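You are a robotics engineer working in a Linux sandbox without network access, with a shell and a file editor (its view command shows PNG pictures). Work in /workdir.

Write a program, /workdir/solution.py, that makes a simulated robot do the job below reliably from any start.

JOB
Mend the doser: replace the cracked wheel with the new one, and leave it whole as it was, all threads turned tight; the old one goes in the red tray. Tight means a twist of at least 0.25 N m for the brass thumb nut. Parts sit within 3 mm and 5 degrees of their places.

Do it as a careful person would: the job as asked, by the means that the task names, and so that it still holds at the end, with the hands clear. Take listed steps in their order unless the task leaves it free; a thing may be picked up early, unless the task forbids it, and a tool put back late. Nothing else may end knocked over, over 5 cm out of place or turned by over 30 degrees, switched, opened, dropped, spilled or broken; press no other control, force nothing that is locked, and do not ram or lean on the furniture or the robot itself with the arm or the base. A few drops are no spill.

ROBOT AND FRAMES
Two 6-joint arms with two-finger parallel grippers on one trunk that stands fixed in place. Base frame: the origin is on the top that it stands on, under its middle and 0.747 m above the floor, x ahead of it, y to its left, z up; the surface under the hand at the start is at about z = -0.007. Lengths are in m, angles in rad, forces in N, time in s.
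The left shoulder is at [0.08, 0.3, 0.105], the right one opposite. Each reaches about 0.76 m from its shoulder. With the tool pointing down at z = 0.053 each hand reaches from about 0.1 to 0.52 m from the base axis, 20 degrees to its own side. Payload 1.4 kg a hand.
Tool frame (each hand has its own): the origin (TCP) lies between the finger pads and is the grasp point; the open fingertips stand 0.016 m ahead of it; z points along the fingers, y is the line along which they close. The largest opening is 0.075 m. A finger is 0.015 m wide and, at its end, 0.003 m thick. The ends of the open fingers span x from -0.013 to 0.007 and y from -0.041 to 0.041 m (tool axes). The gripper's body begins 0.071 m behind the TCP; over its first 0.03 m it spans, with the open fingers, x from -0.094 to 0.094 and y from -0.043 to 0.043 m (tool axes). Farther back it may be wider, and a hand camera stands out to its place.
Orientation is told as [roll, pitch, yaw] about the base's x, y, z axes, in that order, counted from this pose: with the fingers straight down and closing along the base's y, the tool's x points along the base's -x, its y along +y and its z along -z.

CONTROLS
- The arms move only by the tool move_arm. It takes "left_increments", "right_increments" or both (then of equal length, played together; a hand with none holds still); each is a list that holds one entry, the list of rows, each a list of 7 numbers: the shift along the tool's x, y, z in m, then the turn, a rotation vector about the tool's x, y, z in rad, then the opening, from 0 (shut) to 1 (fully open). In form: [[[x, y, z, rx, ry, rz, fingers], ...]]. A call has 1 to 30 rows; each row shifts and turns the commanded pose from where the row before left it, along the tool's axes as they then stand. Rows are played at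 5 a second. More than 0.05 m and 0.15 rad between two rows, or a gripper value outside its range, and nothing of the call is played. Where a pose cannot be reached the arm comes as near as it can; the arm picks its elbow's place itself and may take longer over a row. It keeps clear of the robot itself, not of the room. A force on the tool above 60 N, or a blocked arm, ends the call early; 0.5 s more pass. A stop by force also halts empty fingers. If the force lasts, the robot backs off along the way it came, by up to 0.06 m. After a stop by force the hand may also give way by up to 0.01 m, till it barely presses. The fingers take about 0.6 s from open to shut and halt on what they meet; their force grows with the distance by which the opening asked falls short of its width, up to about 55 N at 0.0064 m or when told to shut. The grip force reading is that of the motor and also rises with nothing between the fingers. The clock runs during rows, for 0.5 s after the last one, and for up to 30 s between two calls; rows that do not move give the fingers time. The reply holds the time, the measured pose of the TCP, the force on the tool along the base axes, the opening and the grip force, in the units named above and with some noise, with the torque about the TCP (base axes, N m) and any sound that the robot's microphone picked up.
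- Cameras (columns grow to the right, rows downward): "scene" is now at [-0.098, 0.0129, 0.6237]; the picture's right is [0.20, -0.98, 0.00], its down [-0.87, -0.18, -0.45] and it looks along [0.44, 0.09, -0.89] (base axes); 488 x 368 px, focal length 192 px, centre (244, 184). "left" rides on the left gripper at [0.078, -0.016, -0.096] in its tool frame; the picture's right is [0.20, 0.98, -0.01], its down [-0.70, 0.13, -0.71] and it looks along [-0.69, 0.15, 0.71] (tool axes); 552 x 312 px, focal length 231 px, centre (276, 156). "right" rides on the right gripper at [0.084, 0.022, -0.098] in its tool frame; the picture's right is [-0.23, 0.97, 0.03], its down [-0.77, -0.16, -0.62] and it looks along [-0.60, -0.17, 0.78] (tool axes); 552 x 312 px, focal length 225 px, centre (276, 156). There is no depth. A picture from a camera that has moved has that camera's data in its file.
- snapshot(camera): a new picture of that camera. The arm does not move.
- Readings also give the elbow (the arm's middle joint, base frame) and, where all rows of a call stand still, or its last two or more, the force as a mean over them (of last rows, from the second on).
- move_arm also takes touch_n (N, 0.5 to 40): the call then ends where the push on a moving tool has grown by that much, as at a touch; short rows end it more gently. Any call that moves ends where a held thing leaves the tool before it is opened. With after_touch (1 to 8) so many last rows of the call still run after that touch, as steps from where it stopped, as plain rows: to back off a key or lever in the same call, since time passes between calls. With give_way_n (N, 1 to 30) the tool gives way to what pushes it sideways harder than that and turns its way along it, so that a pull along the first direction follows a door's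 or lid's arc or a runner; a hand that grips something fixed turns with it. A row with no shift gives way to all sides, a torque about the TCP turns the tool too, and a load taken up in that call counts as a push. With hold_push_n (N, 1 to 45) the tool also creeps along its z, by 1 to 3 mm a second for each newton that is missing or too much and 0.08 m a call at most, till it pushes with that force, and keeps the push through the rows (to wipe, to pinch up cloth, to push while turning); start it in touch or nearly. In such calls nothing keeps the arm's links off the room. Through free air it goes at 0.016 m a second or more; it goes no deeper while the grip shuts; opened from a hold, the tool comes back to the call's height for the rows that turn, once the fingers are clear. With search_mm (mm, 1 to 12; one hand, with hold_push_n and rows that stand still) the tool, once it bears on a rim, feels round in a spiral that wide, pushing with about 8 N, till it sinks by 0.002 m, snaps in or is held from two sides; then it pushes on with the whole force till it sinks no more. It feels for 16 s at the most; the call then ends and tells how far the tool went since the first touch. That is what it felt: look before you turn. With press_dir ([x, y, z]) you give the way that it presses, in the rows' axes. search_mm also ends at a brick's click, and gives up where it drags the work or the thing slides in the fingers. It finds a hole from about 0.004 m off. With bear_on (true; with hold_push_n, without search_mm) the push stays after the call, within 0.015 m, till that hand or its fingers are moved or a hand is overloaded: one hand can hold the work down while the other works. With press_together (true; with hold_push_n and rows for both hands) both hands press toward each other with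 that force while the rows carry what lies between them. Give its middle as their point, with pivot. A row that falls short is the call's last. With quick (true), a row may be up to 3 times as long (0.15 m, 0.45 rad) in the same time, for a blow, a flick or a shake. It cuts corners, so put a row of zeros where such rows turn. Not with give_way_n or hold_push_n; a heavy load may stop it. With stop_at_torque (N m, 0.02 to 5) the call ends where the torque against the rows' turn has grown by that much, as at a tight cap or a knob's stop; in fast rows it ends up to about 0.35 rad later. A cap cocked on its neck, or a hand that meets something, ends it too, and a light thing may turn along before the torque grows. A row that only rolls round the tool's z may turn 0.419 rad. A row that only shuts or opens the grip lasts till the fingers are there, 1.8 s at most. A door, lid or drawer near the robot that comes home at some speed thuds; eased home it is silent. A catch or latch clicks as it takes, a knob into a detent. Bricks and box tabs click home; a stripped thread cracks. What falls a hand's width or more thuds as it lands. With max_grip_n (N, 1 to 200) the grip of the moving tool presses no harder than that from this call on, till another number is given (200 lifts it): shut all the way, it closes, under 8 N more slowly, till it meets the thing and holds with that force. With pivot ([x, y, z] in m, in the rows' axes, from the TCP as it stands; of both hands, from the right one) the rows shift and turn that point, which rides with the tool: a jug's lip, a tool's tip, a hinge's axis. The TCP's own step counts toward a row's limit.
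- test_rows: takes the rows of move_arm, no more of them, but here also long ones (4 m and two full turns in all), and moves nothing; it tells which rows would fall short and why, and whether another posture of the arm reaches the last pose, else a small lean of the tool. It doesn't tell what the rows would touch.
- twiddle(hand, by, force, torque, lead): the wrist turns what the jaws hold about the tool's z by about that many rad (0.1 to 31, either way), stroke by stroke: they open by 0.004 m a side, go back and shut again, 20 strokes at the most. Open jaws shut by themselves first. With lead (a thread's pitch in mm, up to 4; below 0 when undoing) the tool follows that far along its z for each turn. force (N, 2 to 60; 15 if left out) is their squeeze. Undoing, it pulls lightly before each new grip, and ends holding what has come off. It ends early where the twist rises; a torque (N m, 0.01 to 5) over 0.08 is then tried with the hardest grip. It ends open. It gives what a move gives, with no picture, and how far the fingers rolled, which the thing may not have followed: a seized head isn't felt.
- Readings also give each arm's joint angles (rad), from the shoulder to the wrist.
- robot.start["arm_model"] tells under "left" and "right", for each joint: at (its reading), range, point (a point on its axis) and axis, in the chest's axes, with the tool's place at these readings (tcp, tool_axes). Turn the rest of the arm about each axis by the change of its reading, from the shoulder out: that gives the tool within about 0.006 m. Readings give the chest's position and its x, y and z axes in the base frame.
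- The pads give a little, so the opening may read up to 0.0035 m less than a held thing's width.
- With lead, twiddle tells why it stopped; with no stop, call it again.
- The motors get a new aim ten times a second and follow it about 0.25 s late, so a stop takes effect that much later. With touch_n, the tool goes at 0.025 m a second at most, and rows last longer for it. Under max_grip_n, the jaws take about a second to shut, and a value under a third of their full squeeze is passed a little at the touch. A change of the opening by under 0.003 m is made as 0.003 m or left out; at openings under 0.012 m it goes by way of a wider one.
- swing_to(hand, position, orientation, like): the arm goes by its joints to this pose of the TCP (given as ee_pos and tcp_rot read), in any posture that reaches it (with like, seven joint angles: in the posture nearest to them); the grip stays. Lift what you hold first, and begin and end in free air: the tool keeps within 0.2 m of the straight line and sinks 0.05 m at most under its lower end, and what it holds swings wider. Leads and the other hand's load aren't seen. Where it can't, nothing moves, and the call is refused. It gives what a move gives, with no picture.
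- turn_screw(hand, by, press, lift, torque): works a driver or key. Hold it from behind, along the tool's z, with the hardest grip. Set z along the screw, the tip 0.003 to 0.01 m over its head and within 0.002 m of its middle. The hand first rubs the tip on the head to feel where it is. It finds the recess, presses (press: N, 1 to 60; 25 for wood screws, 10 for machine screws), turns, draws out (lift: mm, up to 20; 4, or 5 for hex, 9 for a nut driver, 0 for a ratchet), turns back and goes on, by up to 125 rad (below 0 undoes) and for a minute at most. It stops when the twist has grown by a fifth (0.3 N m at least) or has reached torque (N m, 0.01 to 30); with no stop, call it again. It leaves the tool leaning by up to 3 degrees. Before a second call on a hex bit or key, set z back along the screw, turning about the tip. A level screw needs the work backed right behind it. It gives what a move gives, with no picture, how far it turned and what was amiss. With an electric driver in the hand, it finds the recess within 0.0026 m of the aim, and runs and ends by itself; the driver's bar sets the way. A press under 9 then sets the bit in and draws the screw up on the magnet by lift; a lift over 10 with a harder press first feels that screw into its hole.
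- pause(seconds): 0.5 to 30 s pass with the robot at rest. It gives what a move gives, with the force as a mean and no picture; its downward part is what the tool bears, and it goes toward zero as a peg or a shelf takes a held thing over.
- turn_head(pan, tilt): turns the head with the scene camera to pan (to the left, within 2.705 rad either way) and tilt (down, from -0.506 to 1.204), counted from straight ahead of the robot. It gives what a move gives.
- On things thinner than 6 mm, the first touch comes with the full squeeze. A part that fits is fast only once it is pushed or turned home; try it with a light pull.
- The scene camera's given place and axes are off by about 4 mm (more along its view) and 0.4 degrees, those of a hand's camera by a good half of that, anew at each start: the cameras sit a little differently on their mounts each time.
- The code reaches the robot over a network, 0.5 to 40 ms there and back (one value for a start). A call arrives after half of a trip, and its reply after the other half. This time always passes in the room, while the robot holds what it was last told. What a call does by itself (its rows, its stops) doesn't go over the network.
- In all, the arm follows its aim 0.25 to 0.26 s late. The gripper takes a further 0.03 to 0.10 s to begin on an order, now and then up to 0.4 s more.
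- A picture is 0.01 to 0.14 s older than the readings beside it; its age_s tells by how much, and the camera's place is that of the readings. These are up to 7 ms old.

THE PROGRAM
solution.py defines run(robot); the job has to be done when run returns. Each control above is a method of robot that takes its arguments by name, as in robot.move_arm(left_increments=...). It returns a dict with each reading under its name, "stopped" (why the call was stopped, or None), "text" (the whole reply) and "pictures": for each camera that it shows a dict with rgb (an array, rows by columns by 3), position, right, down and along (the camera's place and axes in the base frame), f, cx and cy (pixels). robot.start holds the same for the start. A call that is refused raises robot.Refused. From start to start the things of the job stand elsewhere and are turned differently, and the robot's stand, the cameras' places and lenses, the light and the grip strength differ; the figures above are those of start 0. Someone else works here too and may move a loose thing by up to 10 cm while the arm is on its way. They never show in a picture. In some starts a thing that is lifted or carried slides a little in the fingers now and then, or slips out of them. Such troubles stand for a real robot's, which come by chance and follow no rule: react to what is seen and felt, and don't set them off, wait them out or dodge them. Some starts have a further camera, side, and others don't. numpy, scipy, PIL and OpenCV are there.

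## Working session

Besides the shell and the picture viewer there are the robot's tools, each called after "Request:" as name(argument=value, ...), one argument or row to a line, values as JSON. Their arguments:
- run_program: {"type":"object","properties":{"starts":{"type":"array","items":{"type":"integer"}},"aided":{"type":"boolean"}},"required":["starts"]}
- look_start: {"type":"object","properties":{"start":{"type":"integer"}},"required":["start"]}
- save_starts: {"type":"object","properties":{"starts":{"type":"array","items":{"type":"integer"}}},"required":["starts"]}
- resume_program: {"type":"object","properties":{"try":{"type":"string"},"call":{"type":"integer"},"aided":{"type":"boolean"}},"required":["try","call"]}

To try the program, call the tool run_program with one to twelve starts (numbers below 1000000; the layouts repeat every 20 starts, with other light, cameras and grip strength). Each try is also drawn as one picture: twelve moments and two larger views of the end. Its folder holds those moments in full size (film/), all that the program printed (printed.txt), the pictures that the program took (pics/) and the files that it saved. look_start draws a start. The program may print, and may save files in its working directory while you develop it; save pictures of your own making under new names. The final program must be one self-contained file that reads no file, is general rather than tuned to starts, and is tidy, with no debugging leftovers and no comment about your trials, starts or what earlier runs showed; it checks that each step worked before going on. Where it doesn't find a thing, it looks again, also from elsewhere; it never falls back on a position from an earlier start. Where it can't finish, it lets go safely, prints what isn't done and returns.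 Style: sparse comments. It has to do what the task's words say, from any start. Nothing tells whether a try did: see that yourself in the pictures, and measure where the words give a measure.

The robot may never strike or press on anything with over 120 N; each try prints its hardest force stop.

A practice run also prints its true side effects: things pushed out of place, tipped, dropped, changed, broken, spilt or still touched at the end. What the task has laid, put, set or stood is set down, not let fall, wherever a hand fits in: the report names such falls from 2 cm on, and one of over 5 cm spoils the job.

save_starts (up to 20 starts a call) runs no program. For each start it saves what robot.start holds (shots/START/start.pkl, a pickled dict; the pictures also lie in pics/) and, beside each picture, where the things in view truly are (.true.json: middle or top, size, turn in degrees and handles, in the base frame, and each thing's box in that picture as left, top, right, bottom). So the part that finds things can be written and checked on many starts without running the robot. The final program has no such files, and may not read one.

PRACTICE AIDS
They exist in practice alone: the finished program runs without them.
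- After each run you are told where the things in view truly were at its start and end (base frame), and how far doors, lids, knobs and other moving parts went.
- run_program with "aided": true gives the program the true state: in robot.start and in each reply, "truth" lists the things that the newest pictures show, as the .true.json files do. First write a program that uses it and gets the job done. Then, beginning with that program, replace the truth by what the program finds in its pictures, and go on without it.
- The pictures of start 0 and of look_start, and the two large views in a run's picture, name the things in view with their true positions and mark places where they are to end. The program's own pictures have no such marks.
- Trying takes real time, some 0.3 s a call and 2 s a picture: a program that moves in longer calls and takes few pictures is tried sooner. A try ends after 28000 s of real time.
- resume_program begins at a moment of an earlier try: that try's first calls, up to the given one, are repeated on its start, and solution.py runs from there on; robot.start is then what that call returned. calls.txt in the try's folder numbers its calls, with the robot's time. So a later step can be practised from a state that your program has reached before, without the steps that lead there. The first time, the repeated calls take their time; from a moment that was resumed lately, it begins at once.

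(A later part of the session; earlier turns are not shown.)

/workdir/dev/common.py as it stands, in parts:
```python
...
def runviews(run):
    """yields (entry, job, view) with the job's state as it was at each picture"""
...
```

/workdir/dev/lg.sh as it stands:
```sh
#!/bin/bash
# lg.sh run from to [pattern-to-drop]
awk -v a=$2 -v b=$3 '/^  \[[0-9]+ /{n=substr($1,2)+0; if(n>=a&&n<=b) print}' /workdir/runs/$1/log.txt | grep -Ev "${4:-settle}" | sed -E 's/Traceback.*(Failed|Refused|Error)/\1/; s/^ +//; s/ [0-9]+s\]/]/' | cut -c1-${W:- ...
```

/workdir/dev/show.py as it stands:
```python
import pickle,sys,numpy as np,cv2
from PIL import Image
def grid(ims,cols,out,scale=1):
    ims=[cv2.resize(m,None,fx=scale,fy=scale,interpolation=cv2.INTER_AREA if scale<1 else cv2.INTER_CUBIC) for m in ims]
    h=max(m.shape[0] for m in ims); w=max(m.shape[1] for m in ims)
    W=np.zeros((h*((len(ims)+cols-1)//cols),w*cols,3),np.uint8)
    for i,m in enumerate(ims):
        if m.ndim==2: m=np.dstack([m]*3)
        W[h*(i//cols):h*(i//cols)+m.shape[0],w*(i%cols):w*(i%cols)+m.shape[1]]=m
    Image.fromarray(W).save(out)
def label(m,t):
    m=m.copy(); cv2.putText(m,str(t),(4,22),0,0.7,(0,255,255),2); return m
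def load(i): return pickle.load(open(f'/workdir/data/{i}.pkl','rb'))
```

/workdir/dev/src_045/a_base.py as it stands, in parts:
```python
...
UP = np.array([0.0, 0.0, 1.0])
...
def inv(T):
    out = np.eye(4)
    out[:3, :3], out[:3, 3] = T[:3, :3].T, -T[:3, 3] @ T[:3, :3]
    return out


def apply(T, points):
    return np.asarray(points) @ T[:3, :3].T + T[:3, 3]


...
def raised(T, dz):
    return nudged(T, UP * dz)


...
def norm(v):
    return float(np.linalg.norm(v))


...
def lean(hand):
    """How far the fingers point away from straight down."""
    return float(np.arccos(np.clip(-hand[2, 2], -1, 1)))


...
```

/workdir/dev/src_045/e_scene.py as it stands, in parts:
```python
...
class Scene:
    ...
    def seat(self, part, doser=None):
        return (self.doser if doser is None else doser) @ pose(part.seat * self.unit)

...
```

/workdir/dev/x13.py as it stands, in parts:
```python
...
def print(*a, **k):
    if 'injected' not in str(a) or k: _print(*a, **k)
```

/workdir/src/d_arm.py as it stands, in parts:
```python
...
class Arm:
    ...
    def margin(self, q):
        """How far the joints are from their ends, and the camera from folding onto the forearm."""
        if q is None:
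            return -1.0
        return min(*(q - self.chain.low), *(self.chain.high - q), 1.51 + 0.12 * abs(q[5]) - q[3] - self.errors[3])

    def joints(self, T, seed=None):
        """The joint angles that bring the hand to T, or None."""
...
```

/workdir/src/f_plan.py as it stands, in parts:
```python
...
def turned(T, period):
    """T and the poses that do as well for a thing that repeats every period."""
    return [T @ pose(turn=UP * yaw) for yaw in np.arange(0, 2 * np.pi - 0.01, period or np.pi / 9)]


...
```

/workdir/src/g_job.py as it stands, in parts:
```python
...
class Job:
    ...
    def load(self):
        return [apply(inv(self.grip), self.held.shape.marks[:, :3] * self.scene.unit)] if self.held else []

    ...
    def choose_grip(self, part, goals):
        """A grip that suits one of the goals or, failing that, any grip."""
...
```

Request:
run_program(
  starts=[320,321,322,323,325,327],
  aided=true,
)

```text
start 320: the program ran to its end; ended at 886 s after 473 calls; force stops 5, the hardest at 69 N; side effects: doser knob on the floor; picture: runs/047_start320/film.png
truly, at the start (base frame, m): doser cover middle [0.304, 0.076, 0.088], turned -134.0 degrees; red tray top [0.477, 0.322, -0.003], turned -132.0 degrees; red tray middle [0.477, 0.322, 0.006], turned -132.0 degrees; leaflet middle [0.599, -0.124, 0.13], turned -137.0 degrees
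truly, at the end (base frame, m): new wheel middle [0.154, -0.008, 0.009], turned 24.0 degrees; doser cover middle [0.304, 0.076, 0.088], turned -134.0 degrees; brass thumb nut middle [0.25, 0.021, 0.074], turned -134.0 degrees; cracked wheel middle [0.304, 0.076, 0.065], turned -134.0 degrees; red tray middle [0.477, 0.322, 0.006], turned -132.0 degrees; leaflet middle [0.599, -0.124, 0.13], turned -137.0 degrees
OK knob
Trouble: the left arm was stopped: stopped in row 7 (left hand): the force on the tool passed its limit at 66 N (the readings are from after the stop); the commanded pose is now the measured one.
Trouble: the left arm was stopped: stopped in row 6 (left hand): the force on the tool passed its limit at 69 N (the readings are from after the stop); the commanded pose is now the measured one.
Trouble: the left arm was stopped: stopped in row 6 (left hand): the force on the tool passed its limit at 68 N (the readings are from after the stop); the commanded pose is now the measured one.
Trouble: the left arm was stopped: stopped in row 6 (left hand): the force on the tool passed its limit at 67 N (the readings are from after the stop); the commanded pose is now the measured one.
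Trouble: the left thumb nut cannot be reached.
Trouble: the left arm was stopped: stopped in row 6 (left hand): the force on the tool passed its limit at 64 N (the readings are from after the stop); the commanded pose is now the measured one.
GAVE UP seven tries with the left thumb nut came to nothing
Trouble: the knob is not in sight.
Trouble: the left arm cannot reach [0.1 0.2 0.2].
Trouble: the left arm cannot reach [-0.1  0.2  0.1].
Trouble: the left arm cannot reach [-0.1  0.2  0.1].
Trouble: the left arm cannot reach [-0.1  0.2  0.1].
Trouble: the left arm cannot reach [-0.1  0.2  0.1].
GAVE UP seven tries with the knob came to nothing
The doser is mended.
calls 473 pics 171 clock 886.3 real 1088

start 321: the program ran to its end; ended at 715 s after 391 calls; force stops 1, the hardest at 64 N; side effects: none; picture: runs/047_start321/film.png
truly, at the start (base frame, m): new wheel middle [0.37, -0.314, 0.01], turned 57.0 degrees; leaflet middle [0.609, 0.066, 0.134], turned -69.0 degrees
truly, at the end (base frame, m): new wheel middle [0.37, -0.314, 0.01], turned 57.0 degrees; doser cover middle [0.313, -0.055, 0.086], turned -83.0 degrees; brass thumb nut middle [0.27, -0.044, 0.006], turned 113.0 degrees; brass thumb nut middle [0.321, -0.13, 0.072], turned -83.0 degrees; black doser knob middle [0.174, -0.015, 0.006], turned -138.0 degrees; cracked wheel middle [0.313, -0.056, 0.064], turned 28.0 degrees; red tray top [0.255, 0.205, -0.002], turned -92.0 degrees; red tray middle [0.255, 0.205, 0.007], turned -92.0 degrees
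OK knob
Trouble: the right arm was stopped: stopped in row 8 (right hand): the held thing left the tool; the commanded pose is now the measured one.
Trouble: the right arm was stopped: stopped in row 12 (right hand): the arm was blocked (hand on something outside); the commanded pose is now the measured one.
Trouble: the right arm was stopped: stopped in row 10 (right hand): the arm was blocked (hand on something outside); the commanded pose is now the measured one.
Trouble: the right arm was stopped: stopped in row 8 (right hand): the arm was blocked (hand on something outside); the commanded pose is now the measured one.
Trouble: the right arm was stopped: stopped in row 8 (right hand): the force on the tool passed its limit at 64 N (the readings are from after the stop); the commanded pose is now the measured one.
Trouble: the right arm was stopped: stopped in row 12 (right hand): the held thing left the tool; the commanded pose is now the measured one.
GAVE UP seven tries with the left thumb nut came to nothing
OK knob
The doser is mended.
calls 391 pics 112 clock 715.4 real 1194

start 322: the program ran to its end; ended at 720 s after 406 calls; force stops 3, the hardest at 81 N; side effects: none; picture: runs/047_start322/film.png
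truly, at the start (base frame, m): new wheel middle [0.177, 0.238, 0.012], turned -133.0 degrees; doser cover middle [0.348, 0.234, 0.091], turned -129.0 degrees; brass thumb nut middle [0.396, 0.293, 0.076], turned -129.0 degrees; brass thumb nut middle [0.299, 0.175, 0.076], turned -129.0 degrees; black doser knob middle [0.347, 0.234, 0.097], turned -129.0 degrees; cracked wheel middle [0.347, 0.234, 0.068], turned -129.0 degrees; red tray top [0.482, 0.469, 0.0], turned -133.0 degrees; red tray middle [0.482, 0.469, 0.008], turned -133.0 degrees; leaflet middle [0.651, 0.121, 0.135], turned -146.0 degrees
truly, at the end (base frame, m): new wheel middle [0.177, 0.238, 0.012], turned -133.0 degrees; doser cover middle [0.348, 0.234, 0.091], turned -130.0 degrees; brass thumb nut middle [0.299, 0.175, 0.076], turned -129.0 degrees; black doser knob middle [0.202, 0.074, 0.008], turned 38.0 degrees; cracked wheel middle [0.347, 0.234, 0.068], turned -126.0 degrees; red tray top [0.483, 0.47, 0.0], turned -132.0 degrees; red tray middle [0.483, 0.47, 0.008], turned -132.0 degrees
OK knob
Trouble: the left thumb nut cannot be reached.
Trouble: the left thumb nut cannot be reached.
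Trouble: the left thumb nut cannot be reached.
Trouble: the left arm was stopped: stopped in row 10 (left hand): the force on the tool passed its limit at 65 N (the readings are from after the stop); the commanded pose is now the measured one.
Trouble: the left arm was stopped: stopped in row 6 (left hand): the force on the tool passed its limit at 62 N (the readings are from after the stop); the commanded pose is now the measured one.
Trouble: the left arm was stopped: stopped in row 10 (left hand): the force on the tool passed its limit at 81 N (the readings are from after the stop); the commanded pose is now the measured one.
GAVE UP seven tries with the left thumb nut came to nothing
OK knob
The doser is mended.
calls 406 pics 129 clock 720.1 real 1064

start 323: the program ran to its end; ended at 652 s after 347 calls; force stops 0; side effects: none; picture: runs/047_start323/film.png
truly, at the start (base frame, m): doser cover middle [0.199, 0.229, 0.087], turned -97.0 degrees; red tray top [0.232, 0.502, -0.005], turned -96.0 degrees; leaflet middle [0.481, 0.301, 0.131], turned -111.0 degrees; red tray middle [0.232, 0.502, 0.003], turned -96.0 degrees
truly, at the end (base frame, m): new wheel middle [0.148, 0.011, 0.008], turned 130.0 degrees; doser cover middle [0.199, 0.229, 0.087], turned -97.0 degrees; brass thumb nut middle [0.083, 0.592, -0.001], turned -113.0 degrees; red tray top [0.233, 0.504, -0.005], turned -96.0 degrees; red tray middle [0.233, 0.504, 0.003], turned -96.0 degrees; leaflet middle [0.481, 0.301, 0.131], turned -111.0 degrees; sealed noodle cup middle [0.471, -0.622, 0.301], turned -95.0 degrees; sealed noodle cup middle [0.451, -0.788, 0.301], turned -95.0 degrees
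Trouble: row 2 steps farther than a row can; nothing moved.
Trouble: row 3 steps farther than a row can; nothing moved.
Trouble: row 3 steps farther than a row can; nothing moved.
Trouble: row 3 steps farther than a row can; nothing moved.
Trouble: row 3 steps farther than a row can; nothing moved.
Trouble: row 3 steps farther than a row can; nothing moved.
GAVE UP seven tries with the knob came to nothing
Trouble: the left arm was stopped: out of reach.
Trouble: the left thumb nut cannot be reached.
Trouble: the left thumb nut cannot be reached.
OK left thumb nut
Trouble: the left arm was stopped: stopped in row 5 (left hand): the held thing left the tool; the commanded pose is now the measured one.
OK left thumb nut
Trouble: the left arm cannot reach [0.1 0.3 0.1].
OK left thumb nut
The doser is mended.
calls 341 pics 83 clock 652.4 real 886

start 325: the program ran to its end; ended at 487 s after 286 calls; force stops 0; side effects: none; picture: runs/047_start325/film.png
truly, at the start (base frame, m): new wheel middle [0.353, -0.131, 0.014], turned 57.0 degrees; doser cover middle [0.31, -0.322, 0.091], turned 142.0 degrees; brass thumb nut middle [0.37, -0.369, 0.077], turned 142.0 degrees; black doser knob middle [0.31, -0.322, 0.097], turned 142.0 degrees; cracked wheel middle [0.31, -0.322, 0.069], turned 142.0 degrees; red tray top [0.569, -0.465, 0.002], turned 137.0 degrees; red tray middle [0.569, -0.465, 0.01], turned 137.0 degrees; leaflet middle [0.209, -0.623, 0.127], turned 137.0 degrees
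truly, at the end (base frame, m): new wheel middle [0.353, -0.131, 0.014], turned 57.0 degrees; doser cover middle [0.31, -0.322, 0.091], turned 142.0 degrees; brass thumb nut middle [0.251, -0.275, 0.077], turned 142.0 degrees; black doser knob middle [0.262, -0.183, 0.009], turned 44.0 degrees; cracked wheel middle [0.31, -0.322, 0.069], turned 142.0 degrees; red tray top [0.569, -0.465, 0.002], turned 137.0 degrees; leaflet middle [0.209, -0.623, 0.127], turned 137.0 degrees; red tray middle [0.569, -0.465, 0.01], turned 137.0 degrees
OK knob
Trouble: the left thumb nut cannot be reached.
Trouble: the left thumb nut cannot be reached.
Trouble: the left thumb nut cannot be reached.
Trouble: the left thumb nut cannot be reached.
Trouble: the left thumb nut cannot be reached.
Trouble: the left thumb nut cannot be reached.
GAVE UP seven tries with the left thumb nut came to nothing
OK knob
The doser is mended.
calls 286 pics 82 clock 487.5 real 628

start 327: the program ran to its end; ended at 560 s after 303 calls; force stops 0; side effects: none; picture: runs/047_start327/film.png
truly, at the start (base frame, m): doser cover middle [0.308, 0.166, 0.09], turned -137.0 degrees; brass thumb nut middle [0.364, 0.219, 0.075], turned -137.0 degrees; cracked wheel middle [0.307, 0.166, 0.066], turned -137.0 degrees; red tray top [0.474, 0.396, -0.002], turned -147.0 degrees; red tray middle [0.474, 0.396, 0.006], turned -147.0 degrees; leaflet middle [0.597, 0.036, 0.118], turned -134.0 degrees
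truly, at the end (base frame, m): new wheel middle [0.118, 0.074, 0.01], turned -137.0 degrees; doser cover middle [0.308, 0.166, 0.09], turned -137.0 degrees; brass thumb nut middle [0.152, 0.348, 0.006], turned 43.0 degrees; brass thumb nut middle [0.25, 0.113, 0.075], turned -137.0 degrees; black doser knob middle [0.166, 0.253, 0.009], turned 24.0 degrees; cracked wheel middle [0.307, 0.166, 0.066], turned -137.0 degrees; red tray top [0.474, 0.396, -0.002], turned -147.0 degrees; red tray middle [0.474, 0.396, 0.006], turned -147.0 degrees
OK knob
Trouble: the left arm cannot reach [0.2 0.3 0.2].
Trouble: the left arm cannot reach [0.1 0.3 0.2].
Trouble: the left arm cannot reach [0.1 0.3 0.1].
Trouble: the left arm cannot reach [0.1 0.4 0.1].
Trouble: the left arm cannot reach [0.1 0.4 0.1].
Trouble: the left arm cannot reach [0.1 0.3 0.1].
GAVE UP seven tries with the left thumb nut came to nothing
Trouble: there is no clear way for the hand.
Trouble: the left arm cannot reach [0.2 0.3 0.2].
Trouble: the left arm cannot reach [0.2 0.3 0.2].
Trouble: the left arm cannot reach [0.2 0.3 0.2].
Trouble: the left arm cannot reach [0.2 0.3 0.2].
Trouble: the left arm cannot reach [0.2 0.3 0.2].
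GAVE UP seven tries with the knob came to nothing
The doser is mended.
calls 303 pics 83 clock 560.0 real 688
```

```bash
cd /workdir/dev; cat tr.sh; cat > tb.py <<'E'
# compact tracebacks: run
import sys,re
for l in open('/workdir/runs/%s/log.txt'%sys.argv[1]):
    if 'TROUBLE' in l or '=== step' in l:
        print(l.split()[0][1:], '>'.join(re.findall(r', in (\w+)',l)[1:]), l.strip()[-60:] if 'TROUBLE' not in l else re.split(r'(?:Failed|Refused): ',l)[-1].strip()[:90].replace('the left arm was stopped: ','').replace('the right arm was stopped: ',''))
E
for s in 320 323 327; do echo == $s; python tb.py 047_start$s; done
```

```text
#!/bin/bash
# tr.sh run before after : context of each trouble
grep -vE "${4:-^$}" /workdir/runs/$1/log.txt | grep -B${2:-5} -A${3:-3} TROUBLE | sed -E 's/Traceback.*(Failed|Refused|Error)/\1/; s/^ +//; s/ [0-9]+s\]/]/' | cut -c1-${W:-140}
== 320
31  [31 45s] === step 0 series knob
31  [31 45s] === step 0 knob
42 drop injected
83  [83 130s] === step 0 left thumb nut
153 drop injected
174 drop>fetch>take>pick_up>settle>line>follow>play stopped in row 7 (left hand): the force on the tool passed its l
193 drop>fetch>take>pick_up>settle>line>follow>play stopped in row 6 (left hand): the force on the tool passed its l
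212 drop>fetch>take>pick_up>settle>line>follow>play stopped in row 6 (left hand): the force on the tool passed its l
231 drop>fetch>take>pick_up>settle>line>follow>play stopped in row 6 (left hand): the force on the tool passed its l
247 drop>fetch>take>pick_up>choose_grip the left thumb nut cannot be reached
266 drop>fetch>take>pick_up>settle>line>follow>play stopped in row 6 (left hand): the force on the tool passed its l
266  [266 431s] === step 0 knob
276 drop injected
326 drop>fetch>take>pick_up>hunt the knob is not in sight
382 drop>fetch>take>pick_up>examine>reach the left arm cannot reach [0.1 0.2 0.2]
406 drop>fetch>take>pick_up>examine>reach the left arm cannot reach [-0.1 0.2 0.1]
428 drop>fetch>take>pick_up>examine>reach the left arm cannot reach [-0.1 0.2 0.1]
450 drop>fetch>take>pick_up>examine>reach the left arm cannot reach [-0.1 0.2 0.1]
472 drop>fetch>take>pick_up>examine>reach the left arm cannot reach [-0.1 0.2 0.1]
== 323
31  [31 45s] === step 0 series knob
31  [31 45s] === step 0 knob
43 drop injected
45 recover>release>line>follow>play>call>call>call>_answer row 2 steps farther than a row can; nothing moved
46 recover>line>follow>play>call>call>call>_answer row 3 steps farther than a row can; nothing moved
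47 recover>line>follow>play>call>call>call>_answer row 3 steps farther than a row can; nothing moved
48 recover>line>follow>play>call>call>call>_answer row 3 steps farther than a row can; nothing moved
49 recover>line>follow>play>call>call>call>_answer row 3 steps farther than a row can; nothing moved
50 recover>line>follow>play>call>call>call>_answer row 3 steps farther than a row can; nothing moved
50  [50 75s] === step 0 left thumb nut
139 drop injected
165 drop>fetch>take>pick_up>settle>line>follow>play out of reach
181 drop>fetch>take>pick_up>choose_grip the left thumb nut cannot be reached
197 drop>fetch>take>pick_up>choose_grip the left thumb nut cannot be reached
231  [231 411s] === step 0 left thumb nut
240 drop>travel>swing>play stopped in row 5 (left hand): the held thing left the tool; the 
294  [294 569s] === step 0 left thumb nut
302 drop>reach the left arm cannot reach [0.1 0.3 0.1]
== 327
31  [31 39s] === step 0 series knob
31  [31 39s] === step 0 knob
41 drop injected
75  [75 110s] === step 0 left thumb nut
160 drop injected
174 drop>fetch>take>pick_up>examine>reach the left arm cannot reach [0.2 0.3 0.2]
184 drop>fetch>take>pick_up>examine>reach the left arm cannot reach [0.1 0.3 0.2]
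194 drop>fetch>take>pick_up>examine>reach the left arm cannot reach [0.1 0.3 0.1]
204 drop>fetch>take>pick_up>examine>reach the left arm cannot reach [0.1 0.4 0.1]
214 drop>fetch>take>pick_up>examine>reach the left arm cannot reach [0.1 0.4 0.1]
224 drop>fetch>take>pick_up>examine>reach the left arm cannot reach [0.1 0.3 0.1]
224  [224 363s] === step 0 knob
236 drop injected
252 drop>fetch>take>pick_up>travel there is no clear way for the hand
262 drop>fetch>take>pick_up>examine>reach the left arm cannot reach [0.2 0.3 0.2]
272 drop>fetch>take>pick_up>examine>reach the left arm cannot reach [0.2 0.3 0.2]
282 drop>fetch>take>pick_up>examine>reach the left arm cannot reach [0.2 0.3 0.2]
292 drop>fetch>take>pick_up>examine>reach the left arm cannot reach [0.2 0.3 0.2]
302 drop>fetch>take>pick_up>examine>reach the left arm cannot reach [0.2 0.3 0.2]
```

```bash
cd /workdir/dev; export OMP_NUM_THREADS=1 OPENBLAS_NUM_THREADS=1; cat > tl.py <<'E'
# truth vs belief in doser frame: run part-index name from to
from common import *
last=None
for e,job,v in runviews(sys.argv[1]):
    if not int(sys.argv[3])<=e['call']<=int(sys.argv[4]): continue
    sc=job.scene; P=sc.knob if sys.argv[2]=='knob' else sc.nuts[0]
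    tr=[(np.round(apply(inv(sc.doser),t['centre'])/sc.unit).astype(int).tolist(),t['tilt']) for t in e['truth'] if sys.argv[2] in t['name']]
    tr=[t for t in tr if not(abs(t[0][1]+74)<5 and t[0][2]>70)]
    b=None if P.T is None else (np.round(apply(inv(sc.doser)@P.T,UP*P.height/2*sc.unit)/sc.unit).astype(int).tolist(),round(np.degrees(np.pi-lean(P.T))))
    key=[t['centre'] for t in e['truth'] if sys.argv[2] in t['name'] and t['centre'][2]<0.06], None if P.T is None else P.T.tolist()
    if tr and key!=last: print(e['call'],*tr,'|',b); last=key
E
python tl.py 047_start320 nut 150 195; ./lg.sh 047_start320 154 175 'xx'| cut -c1-170; for s in 321 322 325; do echo == $s; python tb.py 047_start$s | cut -c1-110; done
```

```text
151 ([0, 71, 101], 0) | None
161 ([-51, 48, 13], 0) | ([-53, 50, 7], 0)
165 ([-51, 48, 13], 0) | ([-51, 48, 7], 0)
173 ([-51, 48, 13], 0) | ([-52, 48, 8], 0)
180 ([-51, 48, 13], 0) | ([-52, 49, 8], 0)
184 ([-51, 48, 13], 0) | ([-52, 47, 7], 0)
192 ([-51, 48, 13], 0) | ([-52, 48, 8], 0)
[159] spot red tray 0.88/81/1.6/t0
[161] spot new wheel 0.89/210/1.7/t0
[163] spot left thumb nut 0.77/63/0.5/t0 0.57/64/0.4/t42
[165] spot knob 0.77/86/0.3/t0
[171] examine left thumb nut 71.20/0/0/t0 70.31/0/0/t0 36.12/0/0/t42 33.41/0/0/t42 19.21/0/0/t90 19.00/0/0/t180
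[173] lying 0.94/29/0.3 [ 0.1 0.9 0.1 0.1 -0.1 0.5]
[174] TEXT ['stops so far: 1, the hardest at 66 N', 'stopped in row 7 (left hand): the force on the tool passed its limit at 66 N (the readings are fr
[174] TROUBLE Failed: the left arm was stopped: stopped in row 7 (left hand): the force on the tool passed its limit at 66 N (the readings are from af
[175] TEXT ['stops so far: 1, the hardest at 66 N']
== 321
31  [31 46s] === step 0 series knob
31  [31 46s] === step 0 knob
42 drop injected
76  [76 121s] === step 0 left thumb nut
163 drop injected
249 drop>fetch>lay_aside>set_down>swing>play stopped in row 8 (right hand): the held thing left the tool; th
277 drop>fetch>lay_aside>set_down>swing>play stopped in row 12 (right hand): the arm was blocked (hand on so
280 recover>hunt>swing>play stopped in row 10 (right hand): the arm was blocked (hand on so
285 recover>hunt>swing>play stopped in row 8 (right hand): the arm was blocked (hand on som
320 drop>fetch>lay_aside>set_down>swing>play stopped in row 8 (right hand): the force on the tool passed its
349 drop>fetch>lay_aside>set_down>swing>play stopped in row 12 (right hand): the held thing left the tool; t
349  [349 649s] === step 0 knob
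357 drop injected
== 322
31  [31 45s] === step 0 series knob
31  [31 45s] === step 0 knob
41 drop injected
76  [76 126s] === step 0 left thumb nut
153 drop injected
189 drop>fetch>take>pick_up>choose_grip the left thumb nut cannot be reached
213 drop>fetch>take>pick_up>choose_grip the left thumb nut cannot be reached
227 drop>fetch>take>pick_up>choose_grip the left thumb nut cannot be reached
293 drop>fetch>lay_aside>set_down>swing>play stopped in row 10 (left hand): the force on the tool passed its 
296 recover>hunt>swing>play stopped in row 6 (left hand): the force on the tool passed its l
323 drop>fetch>lay_aside>set_down>swing>play stopped in row 10 (left hand): the force on the tool passed its 
323  [323 568s] === step 0 knob
331 drop injected
== 325
31  [31 44s] === step 0 series knob
31  [31 44s] === step 0 knob
41 drop injected
74  [74 108s] === step 0 left thumb nut
142 drop injected
160 drop>fetch>take>pick_up>choose_grip the left thumb nut cannot be reached
176 drop>fetch>take>pick_up>choose_grip the left thumb nut cannot be reached
192 drop>fetch>take>pick_up>choose_grip the left thumb nut cannot be reached
208 drop>fetch>take>pick_up>choose_grip the left thumb nut cannot be reached
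224 drop>fetch>take>pick_up>choose_grip the left thumb nut cannot be reached
240 drop>fetch>take>pick_up>choose_grip the left thumb nut cannot be reached
240  [240 400s] === step 0 knob
251 drop injected
```

```bash
cd /workdir/dev; export OMP_NUM_THREADS=1 OPENBLAS_NUM_THREADS=1; python tl.py 047_start321 nut 163 350 | awk '{k=$2$3$4$5; if(k!=p|| NR%4==0)print; p=k}'; W=130 ./lg.sh 047_start321 232 286 'spot|TEXT|settle|doser'; echo; python tl.py 047_start325 nut 143 165 | tail -2
```

```text
173 ([-42, 18, 11], 0) | ([-58, 18, 7], 0)
194 ([-42, 18, 11], 0) | ([225, 223, 8], 180)
225 ([-41, 17, 11], 0) | ([-33, -32, 80], 42)
243 ([-42, 17, 11], 0) | ([0, 0, 77], 180)
255 ([-42, 17, 11], 0) | ([-69, -117, 7], 0)
289 ([-42, 17, 11], 0) | ([3, -4, 7], 0)
319 ([-42, 17, 11], 0) | None
348 ([-42, 17, 11], 0) | None
[241] examine left thumb nut 41.29/0/0/t180 39.48/0/0/t180 30.95/0/0/t90 29.57/0/0/t0 29.28/0/0/t42 28.86/0/0/t42
[243] lying 0.50/39/0.6 [ 0.4 0. -0.5 0. 0.2 0. ]
[246] closed 20.0 [ 0.8 0.4 -0.8 -0.1 -1.3 0.2]
[248] held - - 0.44/42/0.6 [-0.3 -0. -0.3 2.1 -2.3 0.5]
[248] cost inf
[248] lay aside 0.7 2.5
[249] TROUBLE Failed: the right arm was stopped: stopped in row 8 (right hand): the held thing left the tool; the commanded pose i
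[269] examine left thumb nut 44.69/0/0/t180 43.23/0/0/t180 41.64/0/0/t180 38.33/0/0/t42 37.08/0/0/t0 36.51/0/0/t0
[271] lying 0.63/34/0.5 [ 1.1 -0.1 -0.2 -0. -0. -0.2]
[274] closed 20.0 [-0. 0.2 -0.1 2. -0.7 -0.4]
[276] held - - 0.64/40/3.1 [11.2 -4.5 11.6 28.1 67.4 0.1]
[276] cost inf
[276] lay aside 0.7 2.5
[277] TROUBLE Failed: the right arm was stopped: stopped in row 12 (right hand): the arm was blocked (hand on something outside); 
[280] TROUBLE Failed: the right arm was stopped: stopped in row 10 (right hand): the arm was blocked (hand on something outside); 
[285] TROUBLE Failed: the right arm was stopped: stopped in row 8 (right hand): the arm was blocked (hand on something outside); t

150 ([-65, 8, 12], 90) | ([-66, 2, 7], 0)
154 ([-65, 8, 12], 90) | ([-67, 8, 12], 90)
```

```bash
cd /workdir/dev; export OMP_NUM_THREADS=1 OPENBLAS_NUM_THREADS=1; python tl.py 047_start322 nut 154 324 | awk '{k=$2$3$4$5; if(k!=p|| NR%4==0)print; p=k}'; W=130 ./lg.sh 047_start322 228 324 'spot|TEXT|settle|doser|lower'
```

```text
158 ([2, 211, 11], 0) | ([-14, 98, 7], 0)
193 ([2, 211, 11], 0) | ([274, 54, 10], 42)
223 ([2, 211, 11], 0) | ([243, -76, 7], 0)
286 ([2, 211, 11], 0) | ([0, 0, 77], 180)
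316 ([2, 211, 11], 0) | ([1, -1, 77], 180)
[255] examine left thumb nut 
[284] examine left thumb nut 48.68/0/0/t180 48.49/0/0/t180 42.85/0/0/t0 42.84/0/0/t0 42.43/0/0/t0 39.02/0/0/t42
[286] lying 0.43/39/0.6 [ 0.4 -0.4 -0.4 0. -0. -0.3]
[290] closed 20.8 [ 1.2 0.2 0.6 -2.3 -2. -1.2]
[292] held - - 0.40/55/0.3 [ 0.1 0. 0.2 -1. -3.2 -0.1]
[292] cost inf
[292] lay aside 0.7 2.5
[293] TROUBLE Failed: the left arm was stopped: stopped in row 10 (left hand): the force on the tool passed its limit at 65 N (the
[296] TROUBLE Failed: the left arm was stopped: stopped in row 6 (left hand): the force on the tool passed its limit at 62 N (the 
[314] examine left thumb nut 42.44/0/0/t180 40.19/0/0/t180 33.74/0/0/t42 32.88/0/0/t0 28.98/0/0/t0 28.64/0/0/t0
[316] lying 0.63/33/0.5 [ 1.1 0.2 -0.3 0.1 -0.1 -0.1]
[320] closed 21.3 [ 0.5 -0.1 -0.4 1. -2.6 -1.8]
[322] held - - 0.42/57/0.8 [-0.8 0.3 -0.6 0.7 -0.1 0.6]
[322] cost inf
[322] lay aside 0.7 2.5
[323] TROUBLE Failed: the left arm was stopped: stopped in row 10 (left hand): the force on the tool passed its limit at 81 N (the
[323] === step 0 knob
```

```bash
cd /workdir/dev; export OMP_NUM_THREADS=1 OPENBLAS_NUM_THREADS=1; cat > /tmp/q.py <<'E'
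import sys; sys.path.insert(0,'/workdir/dev')
from common import *
import common
ims=[]
st=pickle.load(open('/workdir/runs/047_start320/states.pkl','rb'))
for e,job,v in runviews('047_start320'):
    if e['call']==173:
        sc=job.scene; P=sc.nuts[0]; sc.heights=st[0]['scene']['heights']; H=inv(sc.doser)@v.hand
        print('hand',H[:3,3]*1e3,'z',H[:3,2],'y',H[:3,1],'q',v.q, 'margin',v.arm.margin(v.q), 'out',norm((P.T[:3,3]-v.arm.chain.base)[:2]))
        job.use=lambda a:None; G=job.choose_grip(P,turned(sc.seat(P),0)); H=inv(sc.doser)@P.T@G
        print('goal',H[:3,3]*1e3,'z',H[:3,2],'y',H[:3,1],v.arm.joints(P.T@G), v.arm.joints(raised(P.T@G,0.033)))
        ims.append(v.rgb)
for r,cs in (('047_start321',(173,)),('047_start322',(158,193)),('047_start325',(154,156))):
    for e,job,v in runviews(r):
        if e['call'] in cs: ims.append(v.rgb)
cv2.imwrite('/tmp/a.png',np.vstack([np.hstack(ims[i:i+2]) for i in (0,2,4)])[...,::-1])
E
python /tmp/q.py
```

```text
hand [-54.66  48.96  81.25] z [ 0.26 -0.23 -0.94] y [-0.71 -0.7  -0.02] q [ 0.21 -0.12  2.25  0.9   1.21  1.84] margin 0.21865573537831762 out 0.28230865882677136
goal [-53.76  49.89  19.25] z [ 0.21 -0.21 -0.96] y [-0.72 -0.7  -0.  ] [0.24 0.01 2.37 0.66 1.26 1.86] [ 0.24 -0.06  2.29  0.82  1.26  1.86]
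```

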